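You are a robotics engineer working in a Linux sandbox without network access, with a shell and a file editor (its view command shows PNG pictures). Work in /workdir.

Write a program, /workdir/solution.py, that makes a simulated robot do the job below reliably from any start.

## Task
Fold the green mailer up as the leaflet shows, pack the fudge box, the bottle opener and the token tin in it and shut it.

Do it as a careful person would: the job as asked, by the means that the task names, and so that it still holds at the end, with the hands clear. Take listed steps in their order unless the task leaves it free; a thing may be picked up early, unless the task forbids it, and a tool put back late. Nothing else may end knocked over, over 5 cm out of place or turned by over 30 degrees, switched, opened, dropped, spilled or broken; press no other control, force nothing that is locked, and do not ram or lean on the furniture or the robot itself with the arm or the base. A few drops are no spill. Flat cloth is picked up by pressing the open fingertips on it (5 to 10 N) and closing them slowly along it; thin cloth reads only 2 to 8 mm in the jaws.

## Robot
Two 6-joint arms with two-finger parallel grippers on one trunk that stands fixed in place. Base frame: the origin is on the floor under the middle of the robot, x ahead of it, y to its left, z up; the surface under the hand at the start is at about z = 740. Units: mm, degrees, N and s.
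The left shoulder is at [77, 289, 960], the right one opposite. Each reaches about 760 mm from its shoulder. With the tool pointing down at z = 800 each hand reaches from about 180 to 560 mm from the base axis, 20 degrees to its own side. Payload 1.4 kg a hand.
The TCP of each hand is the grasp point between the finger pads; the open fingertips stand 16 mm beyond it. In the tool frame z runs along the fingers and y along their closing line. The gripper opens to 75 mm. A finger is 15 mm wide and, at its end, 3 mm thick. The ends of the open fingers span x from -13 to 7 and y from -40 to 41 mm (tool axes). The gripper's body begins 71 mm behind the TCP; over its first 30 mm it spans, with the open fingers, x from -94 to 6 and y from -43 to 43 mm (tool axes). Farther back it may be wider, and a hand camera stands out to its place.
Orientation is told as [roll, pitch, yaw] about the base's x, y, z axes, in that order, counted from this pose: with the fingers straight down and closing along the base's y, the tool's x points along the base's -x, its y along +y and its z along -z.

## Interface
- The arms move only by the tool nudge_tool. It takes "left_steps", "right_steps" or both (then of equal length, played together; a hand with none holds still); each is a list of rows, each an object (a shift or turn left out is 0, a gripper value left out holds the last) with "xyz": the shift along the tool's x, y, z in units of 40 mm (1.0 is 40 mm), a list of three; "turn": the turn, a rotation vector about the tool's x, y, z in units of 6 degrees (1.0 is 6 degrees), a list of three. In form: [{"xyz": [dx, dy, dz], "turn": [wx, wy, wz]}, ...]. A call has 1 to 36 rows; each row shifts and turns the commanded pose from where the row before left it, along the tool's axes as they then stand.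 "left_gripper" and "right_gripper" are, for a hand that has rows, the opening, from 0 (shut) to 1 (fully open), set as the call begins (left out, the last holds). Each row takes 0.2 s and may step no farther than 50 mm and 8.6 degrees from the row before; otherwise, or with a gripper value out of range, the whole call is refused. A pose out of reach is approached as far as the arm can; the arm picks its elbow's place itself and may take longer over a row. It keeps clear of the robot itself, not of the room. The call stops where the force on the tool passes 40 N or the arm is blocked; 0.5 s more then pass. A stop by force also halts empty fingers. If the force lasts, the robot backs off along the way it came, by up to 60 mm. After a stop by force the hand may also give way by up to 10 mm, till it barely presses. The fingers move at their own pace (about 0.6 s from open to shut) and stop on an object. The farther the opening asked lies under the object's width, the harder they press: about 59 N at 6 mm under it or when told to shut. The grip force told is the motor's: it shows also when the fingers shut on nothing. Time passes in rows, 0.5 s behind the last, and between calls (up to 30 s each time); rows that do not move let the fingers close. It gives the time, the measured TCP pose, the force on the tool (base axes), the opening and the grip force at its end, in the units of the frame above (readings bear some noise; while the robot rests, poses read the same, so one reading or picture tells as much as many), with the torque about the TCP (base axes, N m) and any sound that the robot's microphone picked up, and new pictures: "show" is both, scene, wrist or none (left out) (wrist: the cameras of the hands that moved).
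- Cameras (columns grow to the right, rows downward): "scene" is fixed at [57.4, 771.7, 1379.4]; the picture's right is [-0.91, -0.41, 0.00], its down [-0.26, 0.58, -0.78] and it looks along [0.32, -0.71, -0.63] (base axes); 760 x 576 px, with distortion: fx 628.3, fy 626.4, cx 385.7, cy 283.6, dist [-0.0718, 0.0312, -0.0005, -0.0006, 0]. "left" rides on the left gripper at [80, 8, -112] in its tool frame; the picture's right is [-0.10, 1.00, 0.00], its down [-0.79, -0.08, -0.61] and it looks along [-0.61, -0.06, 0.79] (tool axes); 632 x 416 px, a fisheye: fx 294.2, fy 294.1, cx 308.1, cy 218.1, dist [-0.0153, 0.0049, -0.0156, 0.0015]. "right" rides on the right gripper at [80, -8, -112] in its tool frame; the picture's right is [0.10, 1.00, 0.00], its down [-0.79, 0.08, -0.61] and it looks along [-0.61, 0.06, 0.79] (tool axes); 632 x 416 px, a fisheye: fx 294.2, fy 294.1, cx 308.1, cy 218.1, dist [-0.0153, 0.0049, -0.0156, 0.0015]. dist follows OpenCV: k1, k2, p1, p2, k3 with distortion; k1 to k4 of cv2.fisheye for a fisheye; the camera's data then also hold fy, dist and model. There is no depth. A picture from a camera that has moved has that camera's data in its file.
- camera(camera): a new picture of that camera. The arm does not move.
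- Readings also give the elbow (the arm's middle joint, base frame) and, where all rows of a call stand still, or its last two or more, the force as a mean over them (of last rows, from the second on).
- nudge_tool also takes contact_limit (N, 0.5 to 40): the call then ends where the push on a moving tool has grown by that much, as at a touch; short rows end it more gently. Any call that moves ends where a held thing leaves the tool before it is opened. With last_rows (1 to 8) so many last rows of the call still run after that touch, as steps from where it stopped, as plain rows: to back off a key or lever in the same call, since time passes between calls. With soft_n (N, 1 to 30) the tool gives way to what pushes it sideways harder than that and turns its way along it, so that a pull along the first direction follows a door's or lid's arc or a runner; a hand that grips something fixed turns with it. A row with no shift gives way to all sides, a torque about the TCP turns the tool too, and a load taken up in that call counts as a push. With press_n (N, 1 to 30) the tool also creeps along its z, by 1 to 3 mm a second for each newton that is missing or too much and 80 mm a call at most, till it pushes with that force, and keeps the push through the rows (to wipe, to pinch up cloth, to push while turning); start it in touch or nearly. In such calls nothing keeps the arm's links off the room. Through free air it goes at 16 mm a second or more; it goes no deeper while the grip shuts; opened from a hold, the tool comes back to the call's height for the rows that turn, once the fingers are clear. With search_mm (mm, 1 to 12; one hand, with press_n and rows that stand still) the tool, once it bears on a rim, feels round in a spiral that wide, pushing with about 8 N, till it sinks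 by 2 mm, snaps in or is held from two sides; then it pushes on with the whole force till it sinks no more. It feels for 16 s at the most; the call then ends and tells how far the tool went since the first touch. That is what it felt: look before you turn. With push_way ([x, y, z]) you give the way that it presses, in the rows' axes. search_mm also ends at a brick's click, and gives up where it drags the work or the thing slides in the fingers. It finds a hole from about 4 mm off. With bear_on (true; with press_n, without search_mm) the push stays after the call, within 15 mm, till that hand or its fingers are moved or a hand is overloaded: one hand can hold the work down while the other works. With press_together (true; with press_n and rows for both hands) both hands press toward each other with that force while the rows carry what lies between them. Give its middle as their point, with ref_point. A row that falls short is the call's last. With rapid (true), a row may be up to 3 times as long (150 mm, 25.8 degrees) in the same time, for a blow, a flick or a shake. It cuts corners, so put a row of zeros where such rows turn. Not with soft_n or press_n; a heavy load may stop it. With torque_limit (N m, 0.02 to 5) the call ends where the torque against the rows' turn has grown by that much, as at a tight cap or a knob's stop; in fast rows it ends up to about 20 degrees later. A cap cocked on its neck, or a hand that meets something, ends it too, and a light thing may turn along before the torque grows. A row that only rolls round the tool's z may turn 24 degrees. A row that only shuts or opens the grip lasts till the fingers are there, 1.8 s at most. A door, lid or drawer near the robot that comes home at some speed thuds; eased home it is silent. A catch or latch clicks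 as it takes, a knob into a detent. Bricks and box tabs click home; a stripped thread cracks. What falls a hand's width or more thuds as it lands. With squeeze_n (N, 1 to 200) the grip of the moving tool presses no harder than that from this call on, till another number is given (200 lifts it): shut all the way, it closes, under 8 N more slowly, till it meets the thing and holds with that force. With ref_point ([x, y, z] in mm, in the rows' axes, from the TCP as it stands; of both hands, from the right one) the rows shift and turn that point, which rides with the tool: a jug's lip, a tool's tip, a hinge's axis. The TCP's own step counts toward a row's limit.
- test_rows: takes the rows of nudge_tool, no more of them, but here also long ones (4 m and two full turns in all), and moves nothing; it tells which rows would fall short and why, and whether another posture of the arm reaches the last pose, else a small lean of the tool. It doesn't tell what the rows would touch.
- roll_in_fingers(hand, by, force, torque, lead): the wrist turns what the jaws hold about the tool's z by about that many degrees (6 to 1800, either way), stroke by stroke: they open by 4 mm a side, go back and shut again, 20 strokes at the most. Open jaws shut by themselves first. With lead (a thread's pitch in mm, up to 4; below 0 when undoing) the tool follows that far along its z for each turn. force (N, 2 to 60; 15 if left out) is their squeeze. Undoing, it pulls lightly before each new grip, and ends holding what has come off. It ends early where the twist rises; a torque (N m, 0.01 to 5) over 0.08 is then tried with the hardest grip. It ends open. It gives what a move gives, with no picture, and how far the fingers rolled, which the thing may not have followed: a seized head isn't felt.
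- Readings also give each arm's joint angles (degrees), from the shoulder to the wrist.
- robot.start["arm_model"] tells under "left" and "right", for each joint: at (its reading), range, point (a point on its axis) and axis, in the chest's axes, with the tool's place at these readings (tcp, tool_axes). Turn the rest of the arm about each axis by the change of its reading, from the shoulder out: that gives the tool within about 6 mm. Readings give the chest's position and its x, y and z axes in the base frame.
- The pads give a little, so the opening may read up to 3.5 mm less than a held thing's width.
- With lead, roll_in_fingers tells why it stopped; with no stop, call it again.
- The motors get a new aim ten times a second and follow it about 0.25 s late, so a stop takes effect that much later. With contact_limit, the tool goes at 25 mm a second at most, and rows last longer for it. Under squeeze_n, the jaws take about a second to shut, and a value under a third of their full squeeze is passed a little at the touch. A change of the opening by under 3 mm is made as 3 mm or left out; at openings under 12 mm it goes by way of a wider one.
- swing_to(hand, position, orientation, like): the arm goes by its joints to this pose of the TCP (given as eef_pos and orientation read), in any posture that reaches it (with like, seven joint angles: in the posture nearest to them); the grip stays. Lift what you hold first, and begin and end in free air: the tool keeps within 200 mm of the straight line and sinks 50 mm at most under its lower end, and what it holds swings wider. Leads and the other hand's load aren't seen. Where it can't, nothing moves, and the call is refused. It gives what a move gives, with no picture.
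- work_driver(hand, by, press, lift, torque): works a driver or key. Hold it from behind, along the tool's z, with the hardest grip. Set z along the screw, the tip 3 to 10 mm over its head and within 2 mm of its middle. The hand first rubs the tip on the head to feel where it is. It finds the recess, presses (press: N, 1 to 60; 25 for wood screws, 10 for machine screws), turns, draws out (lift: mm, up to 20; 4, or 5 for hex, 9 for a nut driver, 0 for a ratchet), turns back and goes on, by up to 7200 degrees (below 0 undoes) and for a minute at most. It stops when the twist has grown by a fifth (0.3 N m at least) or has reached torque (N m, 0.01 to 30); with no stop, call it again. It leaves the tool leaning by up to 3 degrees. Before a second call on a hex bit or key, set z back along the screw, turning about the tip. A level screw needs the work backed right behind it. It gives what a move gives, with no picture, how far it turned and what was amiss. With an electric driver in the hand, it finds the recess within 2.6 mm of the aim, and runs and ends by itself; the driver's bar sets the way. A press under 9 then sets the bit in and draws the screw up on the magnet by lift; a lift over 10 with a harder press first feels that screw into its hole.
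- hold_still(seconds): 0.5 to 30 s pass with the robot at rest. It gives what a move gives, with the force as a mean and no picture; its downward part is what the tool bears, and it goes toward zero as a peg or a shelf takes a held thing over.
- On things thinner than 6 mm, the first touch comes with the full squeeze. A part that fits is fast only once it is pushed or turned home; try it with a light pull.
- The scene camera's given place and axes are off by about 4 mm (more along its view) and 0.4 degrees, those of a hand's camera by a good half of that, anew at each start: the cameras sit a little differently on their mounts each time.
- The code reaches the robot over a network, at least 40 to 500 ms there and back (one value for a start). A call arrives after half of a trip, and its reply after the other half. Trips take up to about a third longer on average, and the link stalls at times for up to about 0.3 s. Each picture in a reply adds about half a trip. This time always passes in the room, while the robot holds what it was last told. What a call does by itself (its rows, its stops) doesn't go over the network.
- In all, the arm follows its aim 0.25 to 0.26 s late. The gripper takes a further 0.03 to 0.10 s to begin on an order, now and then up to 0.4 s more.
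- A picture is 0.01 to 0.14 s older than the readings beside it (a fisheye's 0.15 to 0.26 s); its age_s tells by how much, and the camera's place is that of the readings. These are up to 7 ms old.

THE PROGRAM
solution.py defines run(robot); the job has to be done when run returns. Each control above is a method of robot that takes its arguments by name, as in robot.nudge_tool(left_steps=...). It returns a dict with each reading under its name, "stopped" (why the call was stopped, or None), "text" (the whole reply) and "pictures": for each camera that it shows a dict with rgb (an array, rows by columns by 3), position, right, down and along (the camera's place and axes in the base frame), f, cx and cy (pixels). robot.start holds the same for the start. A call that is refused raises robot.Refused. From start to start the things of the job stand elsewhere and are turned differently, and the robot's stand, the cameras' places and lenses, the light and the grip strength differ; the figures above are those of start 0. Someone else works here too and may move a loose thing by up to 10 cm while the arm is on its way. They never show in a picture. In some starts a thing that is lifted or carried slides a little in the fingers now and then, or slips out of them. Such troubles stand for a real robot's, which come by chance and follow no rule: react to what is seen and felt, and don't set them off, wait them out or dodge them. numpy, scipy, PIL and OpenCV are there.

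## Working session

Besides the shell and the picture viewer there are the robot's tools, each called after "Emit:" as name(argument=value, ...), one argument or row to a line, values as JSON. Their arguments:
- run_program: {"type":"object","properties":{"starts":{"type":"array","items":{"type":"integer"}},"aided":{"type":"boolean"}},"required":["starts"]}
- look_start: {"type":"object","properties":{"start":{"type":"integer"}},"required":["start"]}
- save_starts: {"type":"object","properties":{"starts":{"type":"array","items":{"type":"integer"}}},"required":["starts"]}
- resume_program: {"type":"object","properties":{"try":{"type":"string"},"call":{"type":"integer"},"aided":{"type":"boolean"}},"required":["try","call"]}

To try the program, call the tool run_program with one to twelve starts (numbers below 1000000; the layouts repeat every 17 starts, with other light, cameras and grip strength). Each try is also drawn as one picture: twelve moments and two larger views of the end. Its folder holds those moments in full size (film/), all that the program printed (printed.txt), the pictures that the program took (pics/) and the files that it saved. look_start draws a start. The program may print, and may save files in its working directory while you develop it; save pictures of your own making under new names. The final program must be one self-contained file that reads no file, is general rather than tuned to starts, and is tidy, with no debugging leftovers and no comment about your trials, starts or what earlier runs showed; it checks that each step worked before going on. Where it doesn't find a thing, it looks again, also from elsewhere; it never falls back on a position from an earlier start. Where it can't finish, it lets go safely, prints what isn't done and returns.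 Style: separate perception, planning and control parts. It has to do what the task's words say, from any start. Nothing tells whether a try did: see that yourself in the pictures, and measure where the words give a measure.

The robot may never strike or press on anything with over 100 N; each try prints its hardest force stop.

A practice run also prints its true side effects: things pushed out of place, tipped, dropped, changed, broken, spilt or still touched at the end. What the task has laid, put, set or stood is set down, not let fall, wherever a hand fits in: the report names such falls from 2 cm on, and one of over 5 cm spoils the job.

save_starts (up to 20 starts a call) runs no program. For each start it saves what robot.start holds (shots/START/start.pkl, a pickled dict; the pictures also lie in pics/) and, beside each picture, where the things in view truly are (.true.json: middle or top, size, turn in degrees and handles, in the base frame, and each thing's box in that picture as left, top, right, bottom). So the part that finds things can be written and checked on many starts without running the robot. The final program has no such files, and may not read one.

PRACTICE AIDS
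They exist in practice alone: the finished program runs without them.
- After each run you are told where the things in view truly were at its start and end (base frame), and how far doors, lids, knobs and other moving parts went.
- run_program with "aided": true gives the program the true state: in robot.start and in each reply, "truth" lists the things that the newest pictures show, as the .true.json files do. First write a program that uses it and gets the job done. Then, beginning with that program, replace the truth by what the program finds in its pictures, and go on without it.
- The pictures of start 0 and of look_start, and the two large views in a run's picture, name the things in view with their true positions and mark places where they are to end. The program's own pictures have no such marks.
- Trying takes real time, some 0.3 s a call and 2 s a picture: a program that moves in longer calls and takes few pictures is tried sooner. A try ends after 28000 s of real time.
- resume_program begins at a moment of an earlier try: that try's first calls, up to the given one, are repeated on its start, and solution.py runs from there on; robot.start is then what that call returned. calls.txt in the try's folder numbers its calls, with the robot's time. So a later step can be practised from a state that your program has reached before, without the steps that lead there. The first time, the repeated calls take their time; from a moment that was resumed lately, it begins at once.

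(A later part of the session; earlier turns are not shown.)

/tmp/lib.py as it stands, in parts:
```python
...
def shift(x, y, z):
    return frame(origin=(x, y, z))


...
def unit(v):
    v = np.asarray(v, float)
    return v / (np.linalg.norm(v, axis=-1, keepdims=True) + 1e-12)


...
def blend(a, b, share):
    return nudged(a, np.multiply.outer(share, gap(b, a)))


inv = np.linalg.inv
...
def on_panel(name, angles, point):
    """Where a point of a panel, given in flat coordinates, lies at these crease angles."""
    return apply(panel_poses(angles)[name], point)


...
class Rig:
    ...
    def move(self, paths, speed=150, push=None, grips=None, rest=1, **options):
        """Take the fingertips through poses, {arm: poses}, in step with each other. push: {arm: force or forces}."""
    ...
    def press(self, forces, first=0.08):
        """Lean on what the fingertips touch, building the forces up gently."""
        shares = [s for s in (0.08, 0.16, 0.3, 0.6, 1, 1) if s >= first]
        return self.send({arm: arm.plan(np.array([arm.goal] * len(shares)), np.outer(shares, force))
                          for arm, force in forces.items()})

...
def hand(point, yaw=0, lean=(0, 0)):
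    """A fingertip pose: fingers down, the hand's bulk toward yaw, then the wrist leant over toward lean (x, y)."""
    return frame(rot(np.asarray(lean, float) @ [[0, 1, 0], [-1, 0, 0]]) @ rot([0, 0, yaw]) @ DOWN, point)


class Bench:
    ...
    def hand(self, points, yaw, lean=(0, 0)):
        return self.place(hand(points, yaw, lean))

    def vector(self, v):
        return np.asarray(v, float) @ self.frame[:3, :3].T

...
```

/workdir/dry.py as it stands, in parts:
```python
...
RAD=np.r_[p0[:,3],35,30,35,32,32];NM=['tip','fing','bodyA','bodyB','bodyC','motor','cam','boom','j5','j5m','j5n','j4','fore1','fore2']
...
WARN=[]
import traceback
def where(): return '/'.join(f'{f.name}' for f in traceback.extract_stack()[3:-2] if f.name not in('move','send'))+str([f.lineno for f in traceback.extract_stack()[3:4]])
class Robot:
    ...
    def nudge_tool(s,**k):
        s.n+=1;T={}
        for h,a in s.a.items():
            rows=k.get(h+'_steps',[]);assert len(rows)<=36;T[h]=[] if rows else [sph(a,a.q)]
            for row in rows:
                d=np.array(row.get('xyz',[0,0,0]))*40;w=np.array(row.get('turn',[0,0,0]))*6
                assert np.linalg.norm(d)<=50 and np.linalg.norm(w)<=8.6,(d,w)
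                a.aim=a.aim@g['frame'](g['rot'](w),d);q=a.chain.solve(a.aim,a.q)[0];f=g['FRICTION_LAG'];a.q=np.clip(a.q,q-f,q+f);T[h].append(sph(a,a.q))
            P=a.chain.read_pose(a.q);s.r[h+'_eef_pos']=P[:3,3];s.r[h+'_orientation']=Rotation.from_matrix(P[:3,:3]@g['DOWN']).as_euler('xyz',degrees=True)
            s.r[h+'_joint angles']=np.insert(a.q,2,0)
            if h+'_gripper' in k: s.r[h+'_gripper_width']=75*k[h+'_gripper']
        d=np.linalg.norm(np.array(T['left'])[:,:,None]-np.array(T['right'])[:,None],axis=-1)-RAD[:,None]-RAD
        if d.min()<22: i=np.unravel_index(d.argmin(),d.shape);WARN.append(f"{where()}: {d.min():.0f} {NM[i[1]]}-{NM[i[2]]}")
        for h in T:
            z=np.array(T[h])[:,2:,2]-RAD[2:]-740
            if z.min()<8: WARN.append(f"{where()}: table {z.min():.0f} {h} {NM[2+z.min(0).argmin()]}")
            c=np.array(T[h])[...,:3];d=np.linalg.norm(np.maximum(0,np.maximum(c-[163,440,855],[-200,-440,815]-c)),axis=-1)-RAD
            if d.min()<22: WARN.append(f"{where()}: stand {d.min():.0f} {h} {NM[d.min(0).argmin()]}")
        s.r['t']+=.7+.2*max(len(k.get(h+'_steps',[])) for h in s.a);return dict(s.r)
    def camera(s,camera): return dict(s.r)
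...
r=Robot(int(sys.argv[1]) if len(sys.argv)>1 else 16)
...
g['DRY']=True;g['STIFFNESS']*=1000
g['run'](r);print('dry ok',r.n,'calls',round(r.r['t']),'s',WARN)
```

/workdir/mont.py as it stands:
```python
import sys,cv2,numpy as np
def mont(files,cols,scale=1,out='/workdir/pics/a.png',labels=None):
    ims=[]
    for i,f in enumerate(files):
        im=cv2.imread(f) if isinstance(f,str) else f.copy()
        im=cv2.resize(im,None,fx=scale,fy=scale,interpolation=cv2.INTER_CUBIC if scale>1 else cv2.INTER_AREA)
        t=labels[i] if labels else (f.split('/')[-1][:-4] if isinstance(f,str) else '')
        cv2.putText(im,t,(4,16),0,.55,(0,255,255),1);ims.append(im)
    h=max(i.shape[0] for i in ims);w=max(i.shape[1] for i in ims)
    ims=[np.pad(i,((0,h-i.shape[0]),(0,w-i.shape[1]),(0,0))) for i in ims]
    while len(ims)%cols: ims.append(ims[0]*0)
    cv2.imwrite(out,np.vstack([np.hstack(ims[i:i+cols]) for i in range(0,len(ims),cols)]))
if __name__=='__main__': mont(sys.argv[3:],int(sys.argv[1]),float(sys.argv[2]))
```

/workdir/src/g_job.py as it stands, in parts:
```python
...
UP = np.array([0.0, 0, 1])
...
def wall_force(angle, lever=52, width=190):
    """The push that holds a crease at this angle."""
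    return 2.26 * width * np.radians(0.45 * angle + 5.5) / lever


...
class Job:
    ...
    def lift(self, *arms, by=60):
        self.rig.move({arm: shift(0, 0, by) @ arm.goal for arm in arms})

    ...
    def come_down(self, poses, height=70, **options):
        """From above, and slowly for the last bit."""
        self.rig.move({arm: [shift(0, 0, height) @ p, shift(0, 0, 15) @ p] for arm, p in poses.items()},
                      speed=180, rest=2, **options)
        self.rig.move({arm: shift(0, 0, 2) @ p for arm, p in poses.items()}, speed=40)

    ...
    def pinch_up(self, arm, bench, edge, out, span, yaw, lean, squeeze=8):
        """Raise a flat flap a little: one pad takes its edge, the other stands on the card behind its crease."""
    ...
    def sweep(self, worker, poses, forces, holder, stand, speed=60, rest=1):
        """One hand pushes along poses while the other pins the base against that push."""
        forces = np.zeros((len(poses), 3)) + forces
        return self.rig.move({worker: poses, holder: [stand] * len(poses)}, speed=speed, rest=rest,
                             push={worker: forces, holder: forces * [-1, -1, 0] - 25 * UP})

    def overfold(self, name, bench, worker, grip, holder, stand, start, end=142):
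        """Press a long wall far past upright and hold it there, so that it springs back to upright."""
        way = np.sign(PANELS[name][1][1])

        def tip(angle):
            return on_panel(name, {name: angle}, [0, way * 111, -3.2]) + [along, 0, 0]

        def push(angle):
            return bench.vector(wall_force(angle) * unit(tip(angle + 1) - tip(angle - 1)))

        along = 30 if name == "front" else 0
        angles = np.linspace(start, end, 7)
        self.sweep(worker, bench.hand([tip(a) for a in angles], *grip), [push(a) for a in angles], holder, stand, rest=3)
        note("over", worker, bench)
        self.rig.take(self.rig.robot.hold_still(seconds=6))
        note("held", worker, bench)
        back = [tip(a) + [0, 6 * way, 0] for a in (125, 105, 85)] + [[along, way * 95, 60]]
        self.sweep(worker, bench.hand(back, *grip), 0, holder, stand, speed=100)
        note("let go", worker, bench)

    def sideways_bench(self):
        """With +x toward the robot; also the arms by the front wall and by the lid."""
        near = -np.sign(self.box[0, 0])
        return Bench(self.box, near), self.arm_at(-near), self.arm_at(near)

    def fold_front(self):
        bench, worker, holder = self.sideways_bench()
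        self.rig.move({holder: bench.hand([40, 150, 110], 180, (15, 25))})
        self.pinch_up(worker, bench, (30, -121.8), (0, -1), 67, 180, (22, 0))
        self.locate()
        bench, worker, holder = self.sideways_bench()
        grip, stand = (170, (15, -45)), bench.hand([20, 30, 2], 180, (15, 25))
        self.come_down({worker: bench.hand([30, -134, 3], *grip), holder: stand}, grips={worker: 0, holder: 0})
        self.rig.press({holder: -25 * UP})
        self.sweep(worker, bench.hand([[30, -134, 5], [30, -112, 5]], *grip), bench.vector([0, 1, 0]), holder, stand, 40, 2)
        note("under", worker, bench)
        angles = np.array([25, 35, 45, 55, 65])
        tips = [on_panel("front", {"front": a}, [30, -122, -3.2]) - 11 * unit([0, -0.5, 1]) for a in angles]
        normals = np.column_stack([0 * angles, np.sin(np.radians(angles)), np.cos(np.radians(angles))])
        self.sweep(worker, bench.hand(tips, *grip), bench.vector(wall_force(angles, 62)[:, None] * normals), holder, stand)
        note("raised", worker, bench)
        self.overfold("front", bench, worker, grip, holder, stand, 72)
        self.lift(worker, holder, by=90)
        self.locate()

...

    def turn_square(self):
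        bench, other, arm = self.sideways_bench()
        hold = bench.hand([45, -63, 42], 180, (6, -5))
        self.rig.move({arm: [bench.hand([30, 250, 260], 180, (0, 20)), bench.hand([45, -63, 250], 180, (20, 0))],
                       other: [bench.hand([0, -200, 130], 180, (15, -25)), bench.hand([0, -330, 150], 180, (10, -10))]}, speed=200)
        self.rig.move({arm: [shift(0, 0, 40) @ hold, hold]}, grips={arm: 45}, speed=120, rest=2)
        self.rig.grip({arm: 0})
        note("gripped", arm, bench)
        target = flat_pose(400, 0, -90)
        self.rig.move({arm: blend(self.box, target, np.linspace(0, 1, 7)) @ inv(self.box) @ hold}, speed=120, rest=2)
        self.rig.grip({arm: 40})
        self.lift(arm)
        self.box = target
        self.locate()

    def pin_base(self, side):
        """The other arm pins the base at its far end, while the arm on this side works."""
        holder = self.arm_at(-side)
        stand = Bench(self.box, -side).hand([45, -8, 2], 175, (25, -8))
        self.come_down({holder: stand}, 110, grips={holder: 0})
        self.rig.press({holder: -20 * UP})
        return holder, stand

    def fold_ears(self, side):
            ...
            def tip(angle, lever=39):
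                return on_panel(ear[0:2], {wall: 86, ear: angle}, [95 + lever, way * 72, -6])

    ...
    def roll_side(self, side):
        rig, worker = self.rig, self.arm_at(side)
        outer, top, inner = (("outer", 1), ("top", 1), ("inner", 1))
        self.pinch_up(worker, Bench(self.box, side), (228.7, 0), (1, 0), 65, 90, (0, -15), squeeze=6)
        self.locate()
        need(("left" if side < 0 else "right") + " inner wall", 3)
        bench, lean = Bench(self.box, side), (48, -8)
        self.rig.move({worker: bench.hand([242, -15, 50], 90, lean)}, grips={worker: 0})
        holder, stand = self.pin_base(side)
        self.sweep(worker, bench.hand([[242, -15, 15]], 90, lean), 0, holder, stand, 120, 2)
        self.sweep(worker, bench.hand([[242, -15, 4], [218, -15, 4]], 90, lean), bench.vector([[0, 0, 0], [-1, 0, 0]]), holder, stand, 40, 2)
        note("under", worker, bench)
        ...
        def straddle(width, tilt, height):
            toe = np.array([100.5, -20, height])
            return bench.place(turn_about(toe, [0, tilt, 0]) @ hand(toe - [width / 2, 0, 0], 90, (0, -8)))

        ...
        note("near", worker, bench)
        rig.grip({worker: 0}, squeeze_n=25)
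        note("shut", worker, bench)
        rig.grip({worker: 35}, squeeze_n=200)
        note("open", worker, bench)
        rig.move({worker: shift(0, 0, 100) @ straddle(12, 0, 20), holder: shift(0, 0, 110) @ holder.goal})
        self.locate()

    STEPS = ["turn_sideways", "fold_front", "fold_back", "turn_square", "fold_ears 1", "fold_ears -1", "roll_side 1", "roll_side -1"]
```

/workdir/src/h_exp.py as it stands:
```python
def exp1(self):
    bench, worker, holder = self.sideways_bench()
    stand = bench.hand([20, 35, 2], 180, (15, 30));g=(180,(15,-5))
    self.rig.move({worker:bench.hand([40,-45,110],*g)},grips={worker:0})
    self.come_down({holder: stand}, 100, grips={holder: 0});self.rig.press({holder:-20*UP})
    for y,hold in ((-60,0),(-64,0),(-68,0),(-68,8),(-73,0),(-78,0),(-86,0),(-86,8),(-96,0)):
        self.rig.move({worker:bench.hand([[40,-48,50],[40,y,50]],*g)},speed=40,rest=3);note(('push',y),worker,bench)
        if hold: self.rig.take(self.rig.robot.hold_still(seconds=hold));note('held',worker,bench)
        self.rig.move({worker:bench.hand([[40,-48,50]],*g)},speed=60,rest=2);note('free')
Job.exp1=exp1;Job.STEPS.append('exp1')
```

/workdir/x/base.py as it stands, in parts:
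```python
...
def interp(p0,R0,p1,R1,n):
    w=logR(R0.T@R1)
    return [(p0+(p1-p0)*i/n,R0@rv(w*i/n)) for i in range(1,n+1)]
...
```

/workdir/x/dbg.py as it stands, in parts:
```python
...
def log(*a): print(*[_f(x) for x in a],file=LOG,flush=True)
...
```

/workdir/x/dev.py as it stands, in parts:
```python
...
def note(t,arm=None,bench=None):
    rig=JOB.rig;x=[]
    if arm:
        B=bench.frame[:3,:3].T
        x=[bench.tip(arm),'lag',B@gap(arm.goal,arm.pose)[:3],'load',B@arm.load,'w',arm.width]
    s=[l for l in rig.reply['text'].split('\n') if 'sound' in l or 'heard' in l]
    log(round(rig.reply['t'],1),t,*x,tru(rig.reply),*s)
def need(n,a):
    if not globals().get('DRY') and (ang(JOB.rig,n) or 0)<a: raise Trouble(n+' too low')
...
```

```bash
cd /workdir && cat $(./last)/log.txt | sed -E 's/[LR] front ear=[-0-9.]+ ?//g; s/M=\[[^]]*\]//' | cut -c1-250; d=runs/022_start16; python3 mont.py 3 0.8 $d/film/0[3-9]* $d/film/1*
```

```text
== exp1 200.9
212.2 ['push', -60] [39.2, -60.9, 47.8] lag [0.9, 0.9, 2.2] load [-0.2, 0.2, 0.2] w 0.0  front=81.9
213.6 free  front=81.9
215.6 ['push', -64] [40.8, -63.4, 48.1] lag [-0.8, -0.6, 1.9] load [-0.0, -0.3, 1.1] w 0.0  front=79.6
217.5 free  front=79.6
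219.5 ['push', -68] [40.8, -66.3, 48.1] lag [-0.8, -1.7, 1.9] load [0.1, -0.6, 1.4] w 0.0  front=76.8
221.1 free  front=76.8
223.2 ['push', -68] [40.0, -66.8, 48.2] lag [-0.1, -1.2, 1.8] load [0.2, -0.5, 1.1] w 0.0  front=76.4
232.0 held [39.9, -67.1, 48.3] lag [0.1, -0.9, 1.7] load [0.5, -0.7, 1.5] w 0.0  front=76.4
233.7 free  front=76.4
235.9 ['push', -73] [41.0, -70.0, 48.5] lag [-1.0, -3.0, 1.5] load [0.5, -1.2, 1.7] w 0.0  front=73.3
237.8 free  front=73.3
240.0 ['push', -78] [40.3, -73.7, 49.2] lag [-0.3, -4.3, 0.8] load [0.6, -1.3, 1.9] w 0.0  front=69.3
241.9 free  front=69.3
244.3 ['push', -86] [39.5, -79.9, 50.1] lag [0.5, -6.1, -0.1] load [0.9, -1.9, 2.1] w 0.0  front=63.1
246.3 free  front=68.0
248.7 ['push', -86] [40.0, -80.6, 50.4] lag [-0.0, -5.4, -0.4] load [0.9, -1.9, 2.4] w 0.0  front=62.9
257.6 held [39.8, -80.9, 50.6] lag [0.2, -5.1, -0.6] load [0.9, -1.7, 2.1] w 0.0  front=62.9
259.6 free  front=68.0
262.6 ['push', -96] [39.0, -88.1, 51.0] lag [1.0, -7.9, -1.0] load [0.8, -2.1, 2.0] w 0.0  front=56.1
264.7 free  front=68.0
== end 264.7
```

View /workdir/pics/a.png

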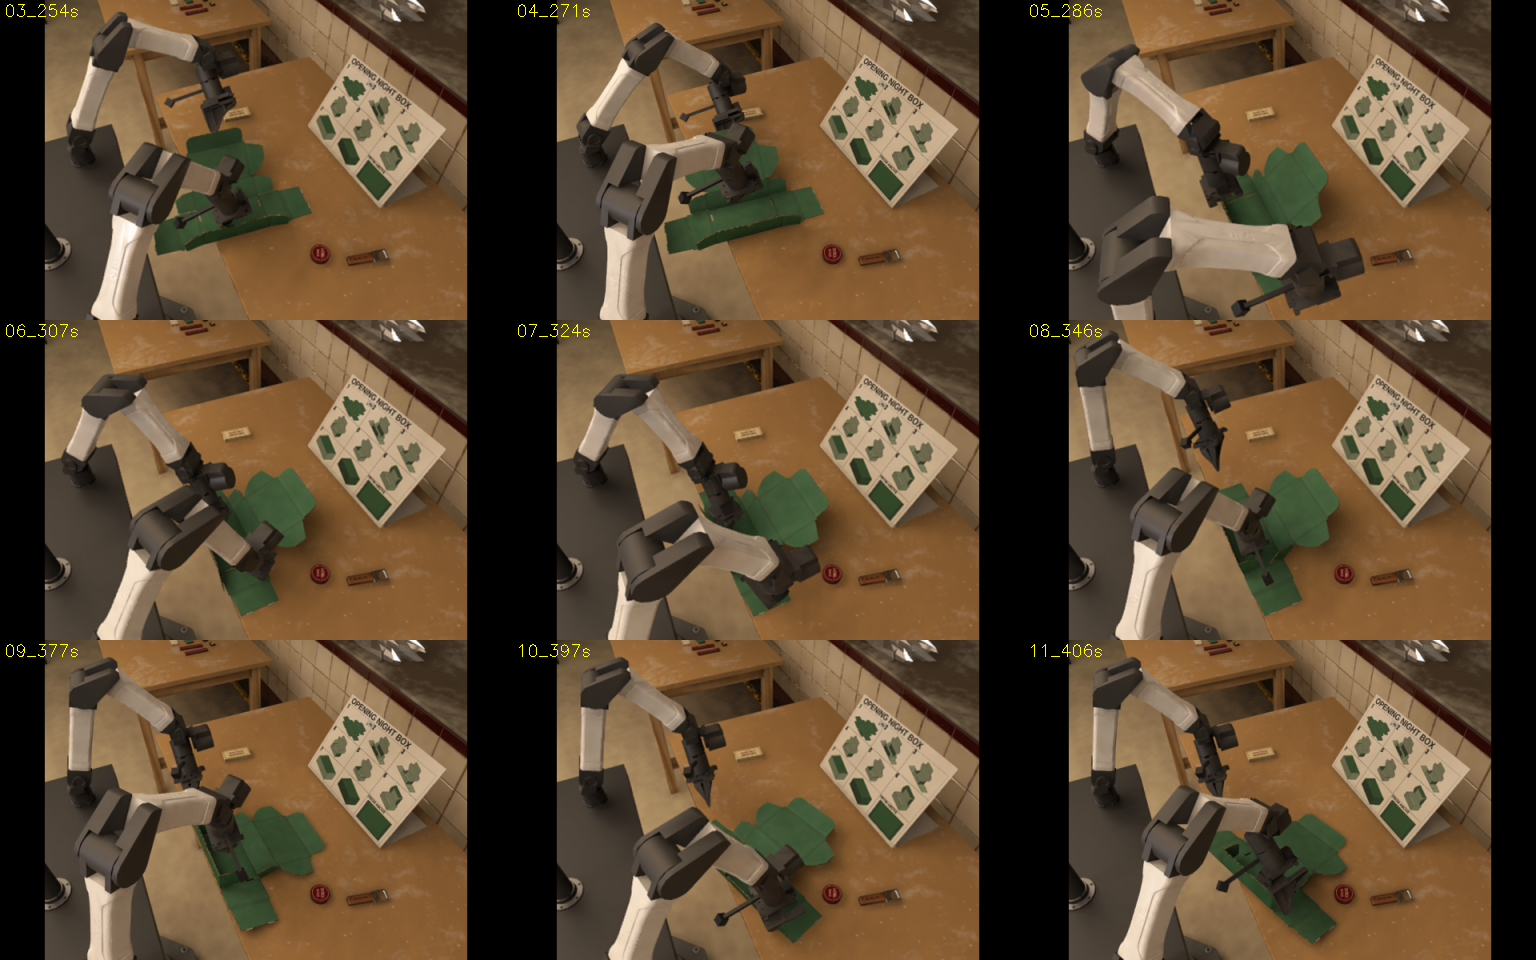

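```bash
cd /workdir && rm src/h_exp.py
python3 - <<'E'
s=open('/workdir/dry.py').read()
s=s.replace("        s.r['t']+=.7","""            J=g.get('JOB')
            if J and J.angles.get('back'):
                PP=g['panel_poses'](J.angles)
                for n in('lid','tuck',('wing',1),('wing',-1)):
                    L=g['apply'](np.linalg.inv(J.box@PP[n]),c[:,1:]);o=np.array(g['PANELS'][n][3],np.float32)
                    d=np.array([[np.hypot(p[2],min(0,g['cv2'].pointPolygonTest(o,(p[0],p[1]),True))) for p in r] for r in L])-RAD[1:]
                    if d.min()<3: WARN.append(f"{where()}: {n} {d.min():.0f} {h} {NM[1+d.min(0).argmin()]}")
        s.r['t']+=.7""")
s=s.replace("round(r.r['t']),'s',WARN)","round(r.r['t']),'s');print('\\n'.join(dict.fromkeys(WARN)))")
s=s.replace("return '/'.join(f'{f.name}' for f in traceback.extract_stack()[3:-2] if f.name not in('move','send'))+str([f.lineno for f in traceback.extract_stack()[3:4]])","f=traceback.extract_stack()[2];return f.name+' '+f.line[:70]")
open('/workdir/dry.py','w').write(s)
s=open('/workdir/mk').read().replace('[-1500:]','[-3500:]');open('/workdir/mk','w').write(s)
s=open('/workdir/src/g_job.py').read()
a=s.index('    def fold_front(');b=s.index('    def turn_square(')
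s=s[:a]+'''    def loosen_ends(self):
        bench, by_front, by_lid = self.sideways_bench()
        self.rig.move({by_lid: bench.hand([0, 260, 110], 180, (15, 10))})
        self.pinch_up(by_front, bench, (30, -121.8), (0, -1), 67, 180, (22, 0))
        self.rig.move({by_front: bench.hand([30, -110, 110], 180, (15, -30))})
        self.locate()
        need("front wall", 8)
        self.pinch_up(by_lid, self.sideways_bench()[0], (0, 294.4), (0, 1), 65, 180, (22, 0))
        self.locate()
        need("tuck flap", 8)

    def fold_back(self):
        bench, holder, worker = self.sideways_bench()
        grip, stand = (180, (8, 52)), bench.hand([10, -24, 2], 180, (10, -48))
        self.come_down({worker: bench.hand([0, 307, 3], *grip), holder: stand}, 70, grips={worker: 0, holder: 0})
        self.rig.press({holder: -25 * UP})
        self.sweep(worker, bench.hand([[0, 307, 5], [0, 282, 5]], *grip), bench.vector([0, -1, 0]), holder, stand, 40, 2)
        note("under", worker, bench)
        tips = [on_panel("tuck", {"back": 42 * t, "lid": 18 * t, "tuck": 15 + 10 * t}, [0, 294.4, -3.2])
                - 14 * unit([0, 0.7, 1]) for t in np.linspace(0.15, 1, 7)]
        self.sweep(worker, bench.hand(tips, *grip), 0, holder, stand, 80)
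        note("raised", worker, bench)
        tips = [on_panel("lid", {"back": b, "lid": l}, [0, y, -3.2]) for b, l, y in ((52, 18, 215), (60, 14, 170), (68, 8, 130))]
        self.sweep(worker, bench.hand(tips, *grip), bench.vector([[0, -1, 0.5], [0, -2.5, 0.5], [0, -4, 1]]), holder, stand, 80)
        note("slid", worker, bench)
        self.overfold("back", bench, worker, grip, holder, stand, 75, 146)
        self.rig.move({worker: bench.hand([0, 230, 80], *grip), holder: shift(0, 0, 60) @ holder.goal})
        self.angles.update(back=80, tuck=15)
        self.locate()

    def fold_front(self):
        bench, worker, holder = self.sideways_bench()
        grip, stand = (170, (15, -45)), bench.hand([55, 20, 2], 180, (8, 0))
        self.rig.move({worker: [bench.hand([-25, -134, 70], *grip)] * 2,
                       holder: [bench.hand([40, 230, 270], 180, (8, 20)), shift(0, 0, 265) @ stand]}, speed=220)
        self.come_down({worker: bench.hand([-25, -134, 3], *grip), holder: stand})
        self.rig.press({holder: -25 * UP})
        self.sweep(worker, bench.hand([[-25, -134, 5], [-25, -110, 5]], *grip), bench.vector([0, 1, 0]), holder, stand, 40, 2)
        note("under", worker, bench)
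        angles = np.array([25, 35, 45, 55, 65])
        tips = [on_panel("front", {"front": a}, [-25, -122, -3.2]) - 11 * unit([0, -0.5, 1]) for a in angles]
        normals = np.column_stack([0 * angles, np.sin(np.radians(angles)), np.cos(np.radians(angles))])
        self.sweep(worker, bench.hand(tips, *grip), bench.vector(wall_force(angles, 62)[:, None] * normals), holder, stand)
        note("raised", worker, bench)
        self.overfold("front", bench, worker, grip, holder, stand, 72, 141)
        self.lift(worker, holder, by=90)
        self.angles.update(front=85)
        self.locate()

'''+s[b:]
s=s.replace('along = 30 if name','along = -25 if name')
s=s.replace('''[bench.hand([30, 250, 260], 180, (0, 20)), bench.hand([45, -63, 250], 180, (20, 0))]''','''[bench.hand([50, -10, 110], 180, (8, 0)), shift(0, 0, 60) @ hold]''')
s=s.replace('''[bench.hand([0, -200, 130], 180, (15, -25)), bench.hand([0, -330, 150], 180, (10, -10))]''','''[bench.hand([0, -260, 150], 180, (15, -25)), bench.hand([0, -330, 150], 180, (10, -10))]''')
s=s.replace('''        self.rig.move({arm: blend(self.box, target''','''        box, self.box = self.box, target
        self.rig.move({arm: blend(box, target''').replace("@ inv(self.box) @ hold","@ inv(box) @ hold").replace("""        self.lift(arm)
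        self.box = target
""","""        self.lift(arm)
""")
s=s.replace("[95 + lever, way * 72, -6])","[95 + lever, way * (59 + np.interp(angle, [0, 90, 140], [32, 22, 7])), -6])")
s=s.replace('''"turn_sideways", "fold_front", "fold_back",''','''"turn_sideways", "loosen_ends", "fold_back", "fold_front",''')
s=s.replace("(228.7, 0), (1, 0), 65, 90, (0, -15)","(228.7, -8), (1, 0), 65, 90, (0, -22)")
open('/workdir/src/g_job.py','w').write(s)
E
./mk 20:fold_front loosen_ends "roll_side 1";  grep -E 'TROUBLE|^\[' /tmp/dry/log.txt
```

```text
resume 020_start16 call 69 t 146.2 146.2 fold_front.pkl
trouble the left hand cannot reach [ 365.   24. 1007.]
dry ok 41 calls 76 s


TROUBLE the left hand cannot reach [ 365.   24. 1007.]
```

```bash
cd /workdir && python3 - <<'E'
s=open('/workdir/src/g_job.py').read()
s=s.replace('''        self.rig.move({worker: [bench.hand([-25, -134, 70], *grip)] * 2,
                       holder: [bench.hand([40, 230, 270], 180, (8, 20)), shift(0, 0, 265) @ stand]}, speed=220)
''','''        self.rig.move({worker: [bench.hand([-25, -134, 70], *grip)] * 3,
                       holder: [bench.hand([40, 200, 275], 180, (15, 45)), bench.hand([55, 0, 270], 180, (20, 40)),
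                                bench.hand([55, 0, 140], 180, (15, 5))]}, speed=220)
''')
open('/workdir/src/g_job.py','w').write(s)
E
./mk 20:fold_front loosen_ends "roll_side 1";  grep -E 'TROUBLE|^\[' /tmp/dry/log.txt
```

```text
resume 020_start16 call 69 t 146.2 146.2 fold_front.pkl
dry ok 112 calls 254 s
roll_side self.sweep(worker, [straddle(50, t, 47) for t in (32, 16, 0)], inward,: 17 bodyC-bodyB
roll_side self.sweep(worker, [straddle(50, t, 47) for t in (32, 16, 0)], inward,: tuck -9 right j5m
roll_side rig.grip({worker: 36}): 17 bodyC-bodyB
roll_side rig.grip({worker: 36}): tuck -8 right j5m
roll_side self.sweep(worker, [straddle(36, 0, 42), straddle(36, 0, 22)], inward,: tuck -10 right j5m
roll_side rig.grip({worker: 22}): tuck -8 right j5m
roll_side self.sweep(worker, [straddle(16, 0, 20)], inward / 2, holder, stand): tuck -9 right j5m
roll_side rig.grip({worker: 0}, squeeze_n=25): tuck -9 right j5m
roll_side rig.grip({worker: 35}, squeeze_n=200): tuck -9 right j5m
roll_side rig.move({worker: shift(0, 0, 100) @ straddle(12, 0, 20), holder: shif: tuck -11 right j5m
```

```bash
cd /workdir && sed -i 's/hand(toe - \[width \/ 2, 0, 0\], 90, (0, -8))/hand(toe - [width \/ 2, 0, 0], 90, (0, -16))/; s/\[45, -8, 2\], 175, (25, -8)/[48, -8, 2], 175, (25, -10)/' src/g_job.py && ./mk 20:fold_front loosen_ends "roll_side -1";  grep -E 'TROUBLE|^\[' /tmp/dry/log.txt
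```

```text
resume 020_start16 call 69 t 146.2 146.2 fold_front.pkl
dry ok 144 calls 309 s
roll_side self.sweep(worker, [straddle(50, t, 47) for t in (32, 16, 0)], inward,: 15 bodyC-bodyB
roll_side rig.grip({worker: 36}): 15 bodyC-bodyB
roll_side self.sweep(worker, [straddle(36, 0, 42), straddle(36, 0, 22)], inward,: 22 bodyC-bodyB
roll_side self.sweep(worker, [straddle(36, 0, 42), straddle(36, 0, 22)], inward,: 20 bodyB-bodyC
roll_side rig.grip({worker: 22}): 20 bodyB-bodyC
```

Emit:
resume_program(
  try="020_start16",
  call=69,
  aided=true,
)

```text
start 16: the program ran to its end; ended at 275 s after 60 calls; force stops 0; side effects: none; picture: runs/024_start16/film.png
truly, at the start (base frame, mm): green mailer middle [448.0, 8.0, 741.0], turned -94.0 degrees; fudge box middle [599.0, 433.0, 748.0], turned 173.0 degrees; green mailer inside top [452.0, 7.0, 743.0], turned -94.0 degrees; bottle opener middle [699.0, -274.0, 748.0], turned -14.0 degrees; token tin middle [587.0, -212.0, 748.0], turned 62.0 degrees; green mailer left front ear middle [367.0, 134.0, 741.0], turned to -0.0 degrees (shut 90.0, open 0.0); green mailer front wall middle [358.0, 13.0, 741.0], turned to -0.0 degrees (shut 90.0, open 0.0); green mailer left outer wall middle [456.0, 137.0, 741.0], turned to -0.0 degrees (shut 90.0, open 0.0); green mailer left wall top middle [459.0, 172.0, 741.0], turned to 0.0 degrees (shut 90.0, open 0.0); green mailer right front ear middle [351.0, -108.0, 741.0], turned to -0.0 degrees (shut 90.0, open 0.0); green mailer left inner wall middle [461.0, 206.0, 741.0], turned to 0.0 degrees (shut 90.0, open 0.0); green mailer left back ear middle [545.0, 123.0, 741.0], turned to 0.0 degrees (shut 90.0, open 0.0); green mailer right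 outer wall middle [440.0, -122.0, 741.0], turned to -0.0 degrees (shut 90.0, open 0.0); green mailer back wall middle [538.0, 2.0, 741.0], turned to -0.0 degrees (shut 90.0, open 0.0); green mailer right wall top middle [437.0, -157.0, 741.0], turned to 0.0 degrees (shut 90.0, open 0.0); green mailer right inner wall middle [435.0, -191.0, 741.0], turned to 0.0 degrees (shut 90.0, open 0.0)
truly, at the end (base frame, mm): green mailer middle [414.0, -95.0, 741.0], turned -6.0 degrees; fudge box middle [599.0, 433.0, 748.0], turned 173.0 degrees; green mailer inside top [415.0, -91.0, 743.0], turned -6.0 degrees; bottle opener middle [699.0, -274.0, 748.0], turned -14.0 degrees; token tin middle [587.0, -212.0, 748.0], turned 62.0 degrees; green mailer lid middle [421.0, -29.0, 861.0], turned to 7.9 degrees (shut 90.0, open 0.0); green mailer tuck flap middle [419.0, -40.0, 944.0], turned to 22.6 degrees (shut 90.0, open 0.0); green mailer left lid wing middle [311.0, -18.0, 862.0], turned to 0.7 degrees (shut 90.0, open 0.0); green mailer left back ear middle [300.0, -20.0, 771.0], turned to -0.7 degrees (shut 90.0, open 0.0); green mailer right lid wing middle [530.0, -39.0, 862.0], turned to 0.3 degrees (shut 90.0, open 0.0); green mailer back wall middle [420.0, -32.0, 773.0], turned to 82.6 degrees (shut 90.0, open 0.0); green mailer left outer wall middle [285.0, -82.0, 741.0], turned to -0.5 degrees (shut 90.0, open 0.0); green mailer right back ear middle [541.0, -44.0, 771.0], turned to -0.7 degrees (shut 90.0, open 0.0); green mailer left wall top middle [250.0, -79.0, 741.0], turned to 0.3 degrees (shut 90.0, open 0.0); green mailer left inner wall middle [216.0, -76.0, 741.0], turned to -0.0 degrees (shut 90.0, open 0.0); green mailer front wall middle [406.0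, -184.0, 749.0], turned to 13.1 degrees (shut 90.0, open 0.0)
truly, parts that move: green mailer left front ear turns from 90 (shut) to 0 (open) degrees: -0 at the start, -1.3 to -0 on the way, -1.3 at the end; green mailer front wall turns from 90 (shut) to 0 (open) degrees: -0 at the start, -0 to 48.2 on the way, 13.1 at the end; green mailer left outer wall turns from 90 (shut) to 0 (open) degrees: -0 at the start, -0.5 to -0 on the way, -0.5 at the end; green mailer left wall top turns from 90 (shut) to 0 (open) degrees: 0 at the start, 0 to 0.5 on the way, 0.3 at the end; green mailer right front ear turns from 90 (shut) to 0 (open) degrees: -0 at the start, -0.1 to 0.2 on the way, 0.2 at the end; green mailer left inner wall turns from 90 (shut) to 0 (open) degrees: 0 at the start, 0 to 0 on the way, -0 at the end; green mailer left back ear turns from 90 (shut) to 0 (open) degrees: 0 at the start, -13.7 to 0.2 on the way, -0.7 at the end; green mailer right outer wall turns from 90 (shut) to 0 (open) degrees: -0 at the start, -0.1 to 2.3 on the way, 0.3 at the end
trouble the left hand cannot reach [ 363. -153.  842.]
```

```bash
cd /workdir && cat > lg <<'E'
#!/usr/bin/env python3
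"""print the log of the last run; only changed truths"""
import sys,re,glob
d=sorted(glob.glob('/workdir/runs/*'+(sys.argv[1] if len(sys.argv)>1 else '')+'*'))[-1];old={}
for l in open(d+'/log.txt'):
    l=l.rstrip();T=re.findall(r'((?:[LR] )?[A-Za-z]+(?: ear| wing| flap)?)=(\[[^]]*\]|[-0-9.]+)',l.replace('lid wing','wing'))
    l=re.sub(r' ?((?:[LR] )?[A-Za-z]+(?: ear| wing| flap)?)=(\[[^]]*\]|[-0-9.]+)','',l.replace('lid wing','wing'))
    o=[]
    for k,v in T:
        v=eval(v);a=v if isinstance(v,list) else [v]
        if k not in old or max(abs(x-y) for x,y in zip(a,old[k]))>1.05: old[k]=a;o.append(f'{k}={v}')
    if T:
        for k in list(old):
            if k not in dict(T) : o.append(k+'=_');del old[k]
    print(re.sub(r'(\d)\.0\b',r'\1',(l+' | '+' '.join(o)).replace(', ',' '))[:260])
E
chmod +x lg; ./lg
```

```text
== loosen_ends 146.2 | 
157.8 landed [29.4 -87.6 5.7] lag [0.6 -1.4 -4.3] load [-1.7 1.2 -9.6] w 74.9 | M=[418 -1 741 -5 0]
159.1 gathered [29.1 -88 5.8] lag [0.9 -1.1 -4.4] load [-1.5 1.1 -9.2] w 68.6 | 
167.3 shut [28.8 -88.6 4.8] lag [1.2 0.6 -3.4] load [-1.3 0.8 -20.4] w 67.3 | 
169.1 tilted [30.6 -83.5 20] lag [-0.6 -1.1 -2.7] load [-0.6 2.5 -13.7] w 63.7 | front=30.1
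171.4 again [28.3 -94.1 6.2] lag [1.7 2.2 -3.6] load [0.7 -1.7 -14.8] w 74.2 | front=8.9
173.8 shut [28.4 -88.5 6.3] lag [1.6 0.5 -3.7] load [-0.5 -0.8 -17.2] w 62 | 
176.1 tilted [30.8 -79.5 24.1] lag [-0.8 -1.4 -0.9] load [0.1 2.3 -13.4] w 60.1 | front=48.2
179.3 pinched [28.6 -107.7 81.9] lag [1.4 1.8 1.3] load [0.6 -0.4 0.4] w 74.9 | front=19.5
182.6 located | 
192 landed [1.1 261.8 2.6] lag [-1.1 1.1 -1.2] load [-3 -0 -9.2] w 74.6 | 
193.3 gathered [0.3 261.7 2.9] lag [-0.3 1.2 -1.5] load [-2.5 0 -8.9] w 66.3 | M=[419 2 742 -6 0]
201.7 shut [0.3 262 -0.3] lag [-0.3 -0.3 1.8] load [1.4 0.4 -16.9] w 63.4 | 
203.5 tilted [-1 255 14.9] lag [1 3.5 1.9] load [3.7 -2.2 -9.9] w 60.1 | tuck flap=30.5
205.8 again [0.7 268.7 1.1] lag [-0.7 -1.9 1.5] load [1.6 1.4 -16] w 74.6 | tuck flap=9.3
208.3 shut [0.3 262.1 0.7] lag [-0.3 -0.3 1.9] load [1.8 1.7 -16.1] w 60.7 | 
210.6 tilted [-1.7 250.4 19.9] lag [1.7 4.4 2.7] load [2.7 -2.2 -11.9] w 58.4 | tuck flap=50.4
214 pinched [-0.1 279.6 82] lag [0 0.2 0.6] load [0.8 0.4 -0.8] w 74.9 | tuck flap=21.1
214 located | 
== fold_back 214 | 
226 under [2.7 279.5 3.5] lag [-2.7 2.5 1.5] load [-1 -0.9 -0.6] w 0 | 
230.1 raised [-1.4 171 185.5] lag [1.4 -6.4 2.9] load [-0.1 -2 0.6] w 0 | back=43.7 lid=13.4 tuck flap=31.2
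232.9 slid [0.3 84.8 74.5] lag [-0.3 4.1 -8.1] load [-2.4 -5 -1] w 0 | M=[420 4 741 -6 0] back=66.1 lid=29.8 tuck flap=22.7
235.9 over [7.3 13.7 39.6] lag [-7.3 4.7 -5.5] load [-2.1 -7.4 -9.6] w 0 | L back ear=-9.3 R back ear=-9.3 back=139.7 lid=-5.1 tuck flap=38.5
242.7 held [7.1 13 38.6] lag [-7.1 5.4 -4.5] load [-1.6 -6.5 -9.3] w 0 | L back ear=-13.7 R back ear=-13.7 back=141.5 lid=-7.7
245 let go [0.9 96.2 57.4] lag [-0.9 -1.2 2.6] load [1.1 0.7 0.6] w 0 | back=127.9 lid=13.8 tuck flap=29.6 L back ear=_ R back ear=_
247.4 located | M=[408 -3 790 -8 13] back=80.6 lid=7.5 tuck flap=_
== fold_front 247.4 | 
260.1 under [-26.9 -104.7 12.9] lag [1.9 -5.3 -7.9] load [-1 1.6 -2.2] w 0 | L front ear=-1.3 M=[415 -123 746 -5 4] R outer=2.3 back=83.2 front=13
262.2 raised [-21.3 -68.7 60.5] lag [-3.7 -16 -13.8] load [0.2 -0.5 0.5] w 0 | tuck flap=22.7 L front ear=_
STOP None ['right hand out of reach approached as far as the arm can: row 4 (row 4: the arm would meet the other arm; short by 13 mm and 1 degrees)'] | 
263.8 over [-13.3 -32.5 62] lag [0 0 0] load [1.7 -2.9 1.1] w 0 | M=[413 -93 744 -4 3] back=88.3 lid=10 R outer=_
270.6 held [-14.2 -31.7 62.3] lag [0.9 -0.8 -0.3] load [2.1 -3.4 1.4] w 0 | 
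STOP stopped in row 5 (left hand): the arm was blocked (forearm on something outside); the commanded pose is now the measured one [] | 
272.2 let go [-22.8 -44.1 51.6] lag [0 0 0] load [-1.5 2.4 -1.5] w 0 | M=[414 -95 741 -6 0] back=89.8
274 located | back=82.6 lid=7.9
== turn_square 274 | 
TROUBLE the left hand cannot reach [ 363. -153.  842.] | 
```

```bash
cd /workdir; ls; wc -l src/*.py x/*.py
```

```text
cam.py
col0.py
col1.py
col2.py
col3.py
col4.py
dry.py
fit0.pkl
fit0.py
fit1.py
fit2.py
fit3.py
fit4.py
last
lg
lib0.py
mk
mont.py
pics
runs
shots
solution.py
src
start0
t1.py
t2.py
top.py
x
   78 src/a_geom.py
   73 src/b_kin.py
   74 src/c_cam.py
   84 src/d_mailer.py
   38 src/e_see.py
  235 src/f_ctl.py
  289 src/g_job.py
   13 x/base.py
   61 x/cal.py
   16 x/dbg.py
   39 x/dev.py
   35 x/e1.py
   40 x/e10.py
   28 x/e11.py
   19 x/e12.py
   26 x/e2.py
   15 x/e3.py
   37 x/e4.py
   30 x/e5.py
   49 x/e6.py
   21 x/e7.py
   32 x/e8.py
   30 x/e9.py
   30 x/kin.py
 1392 total
```

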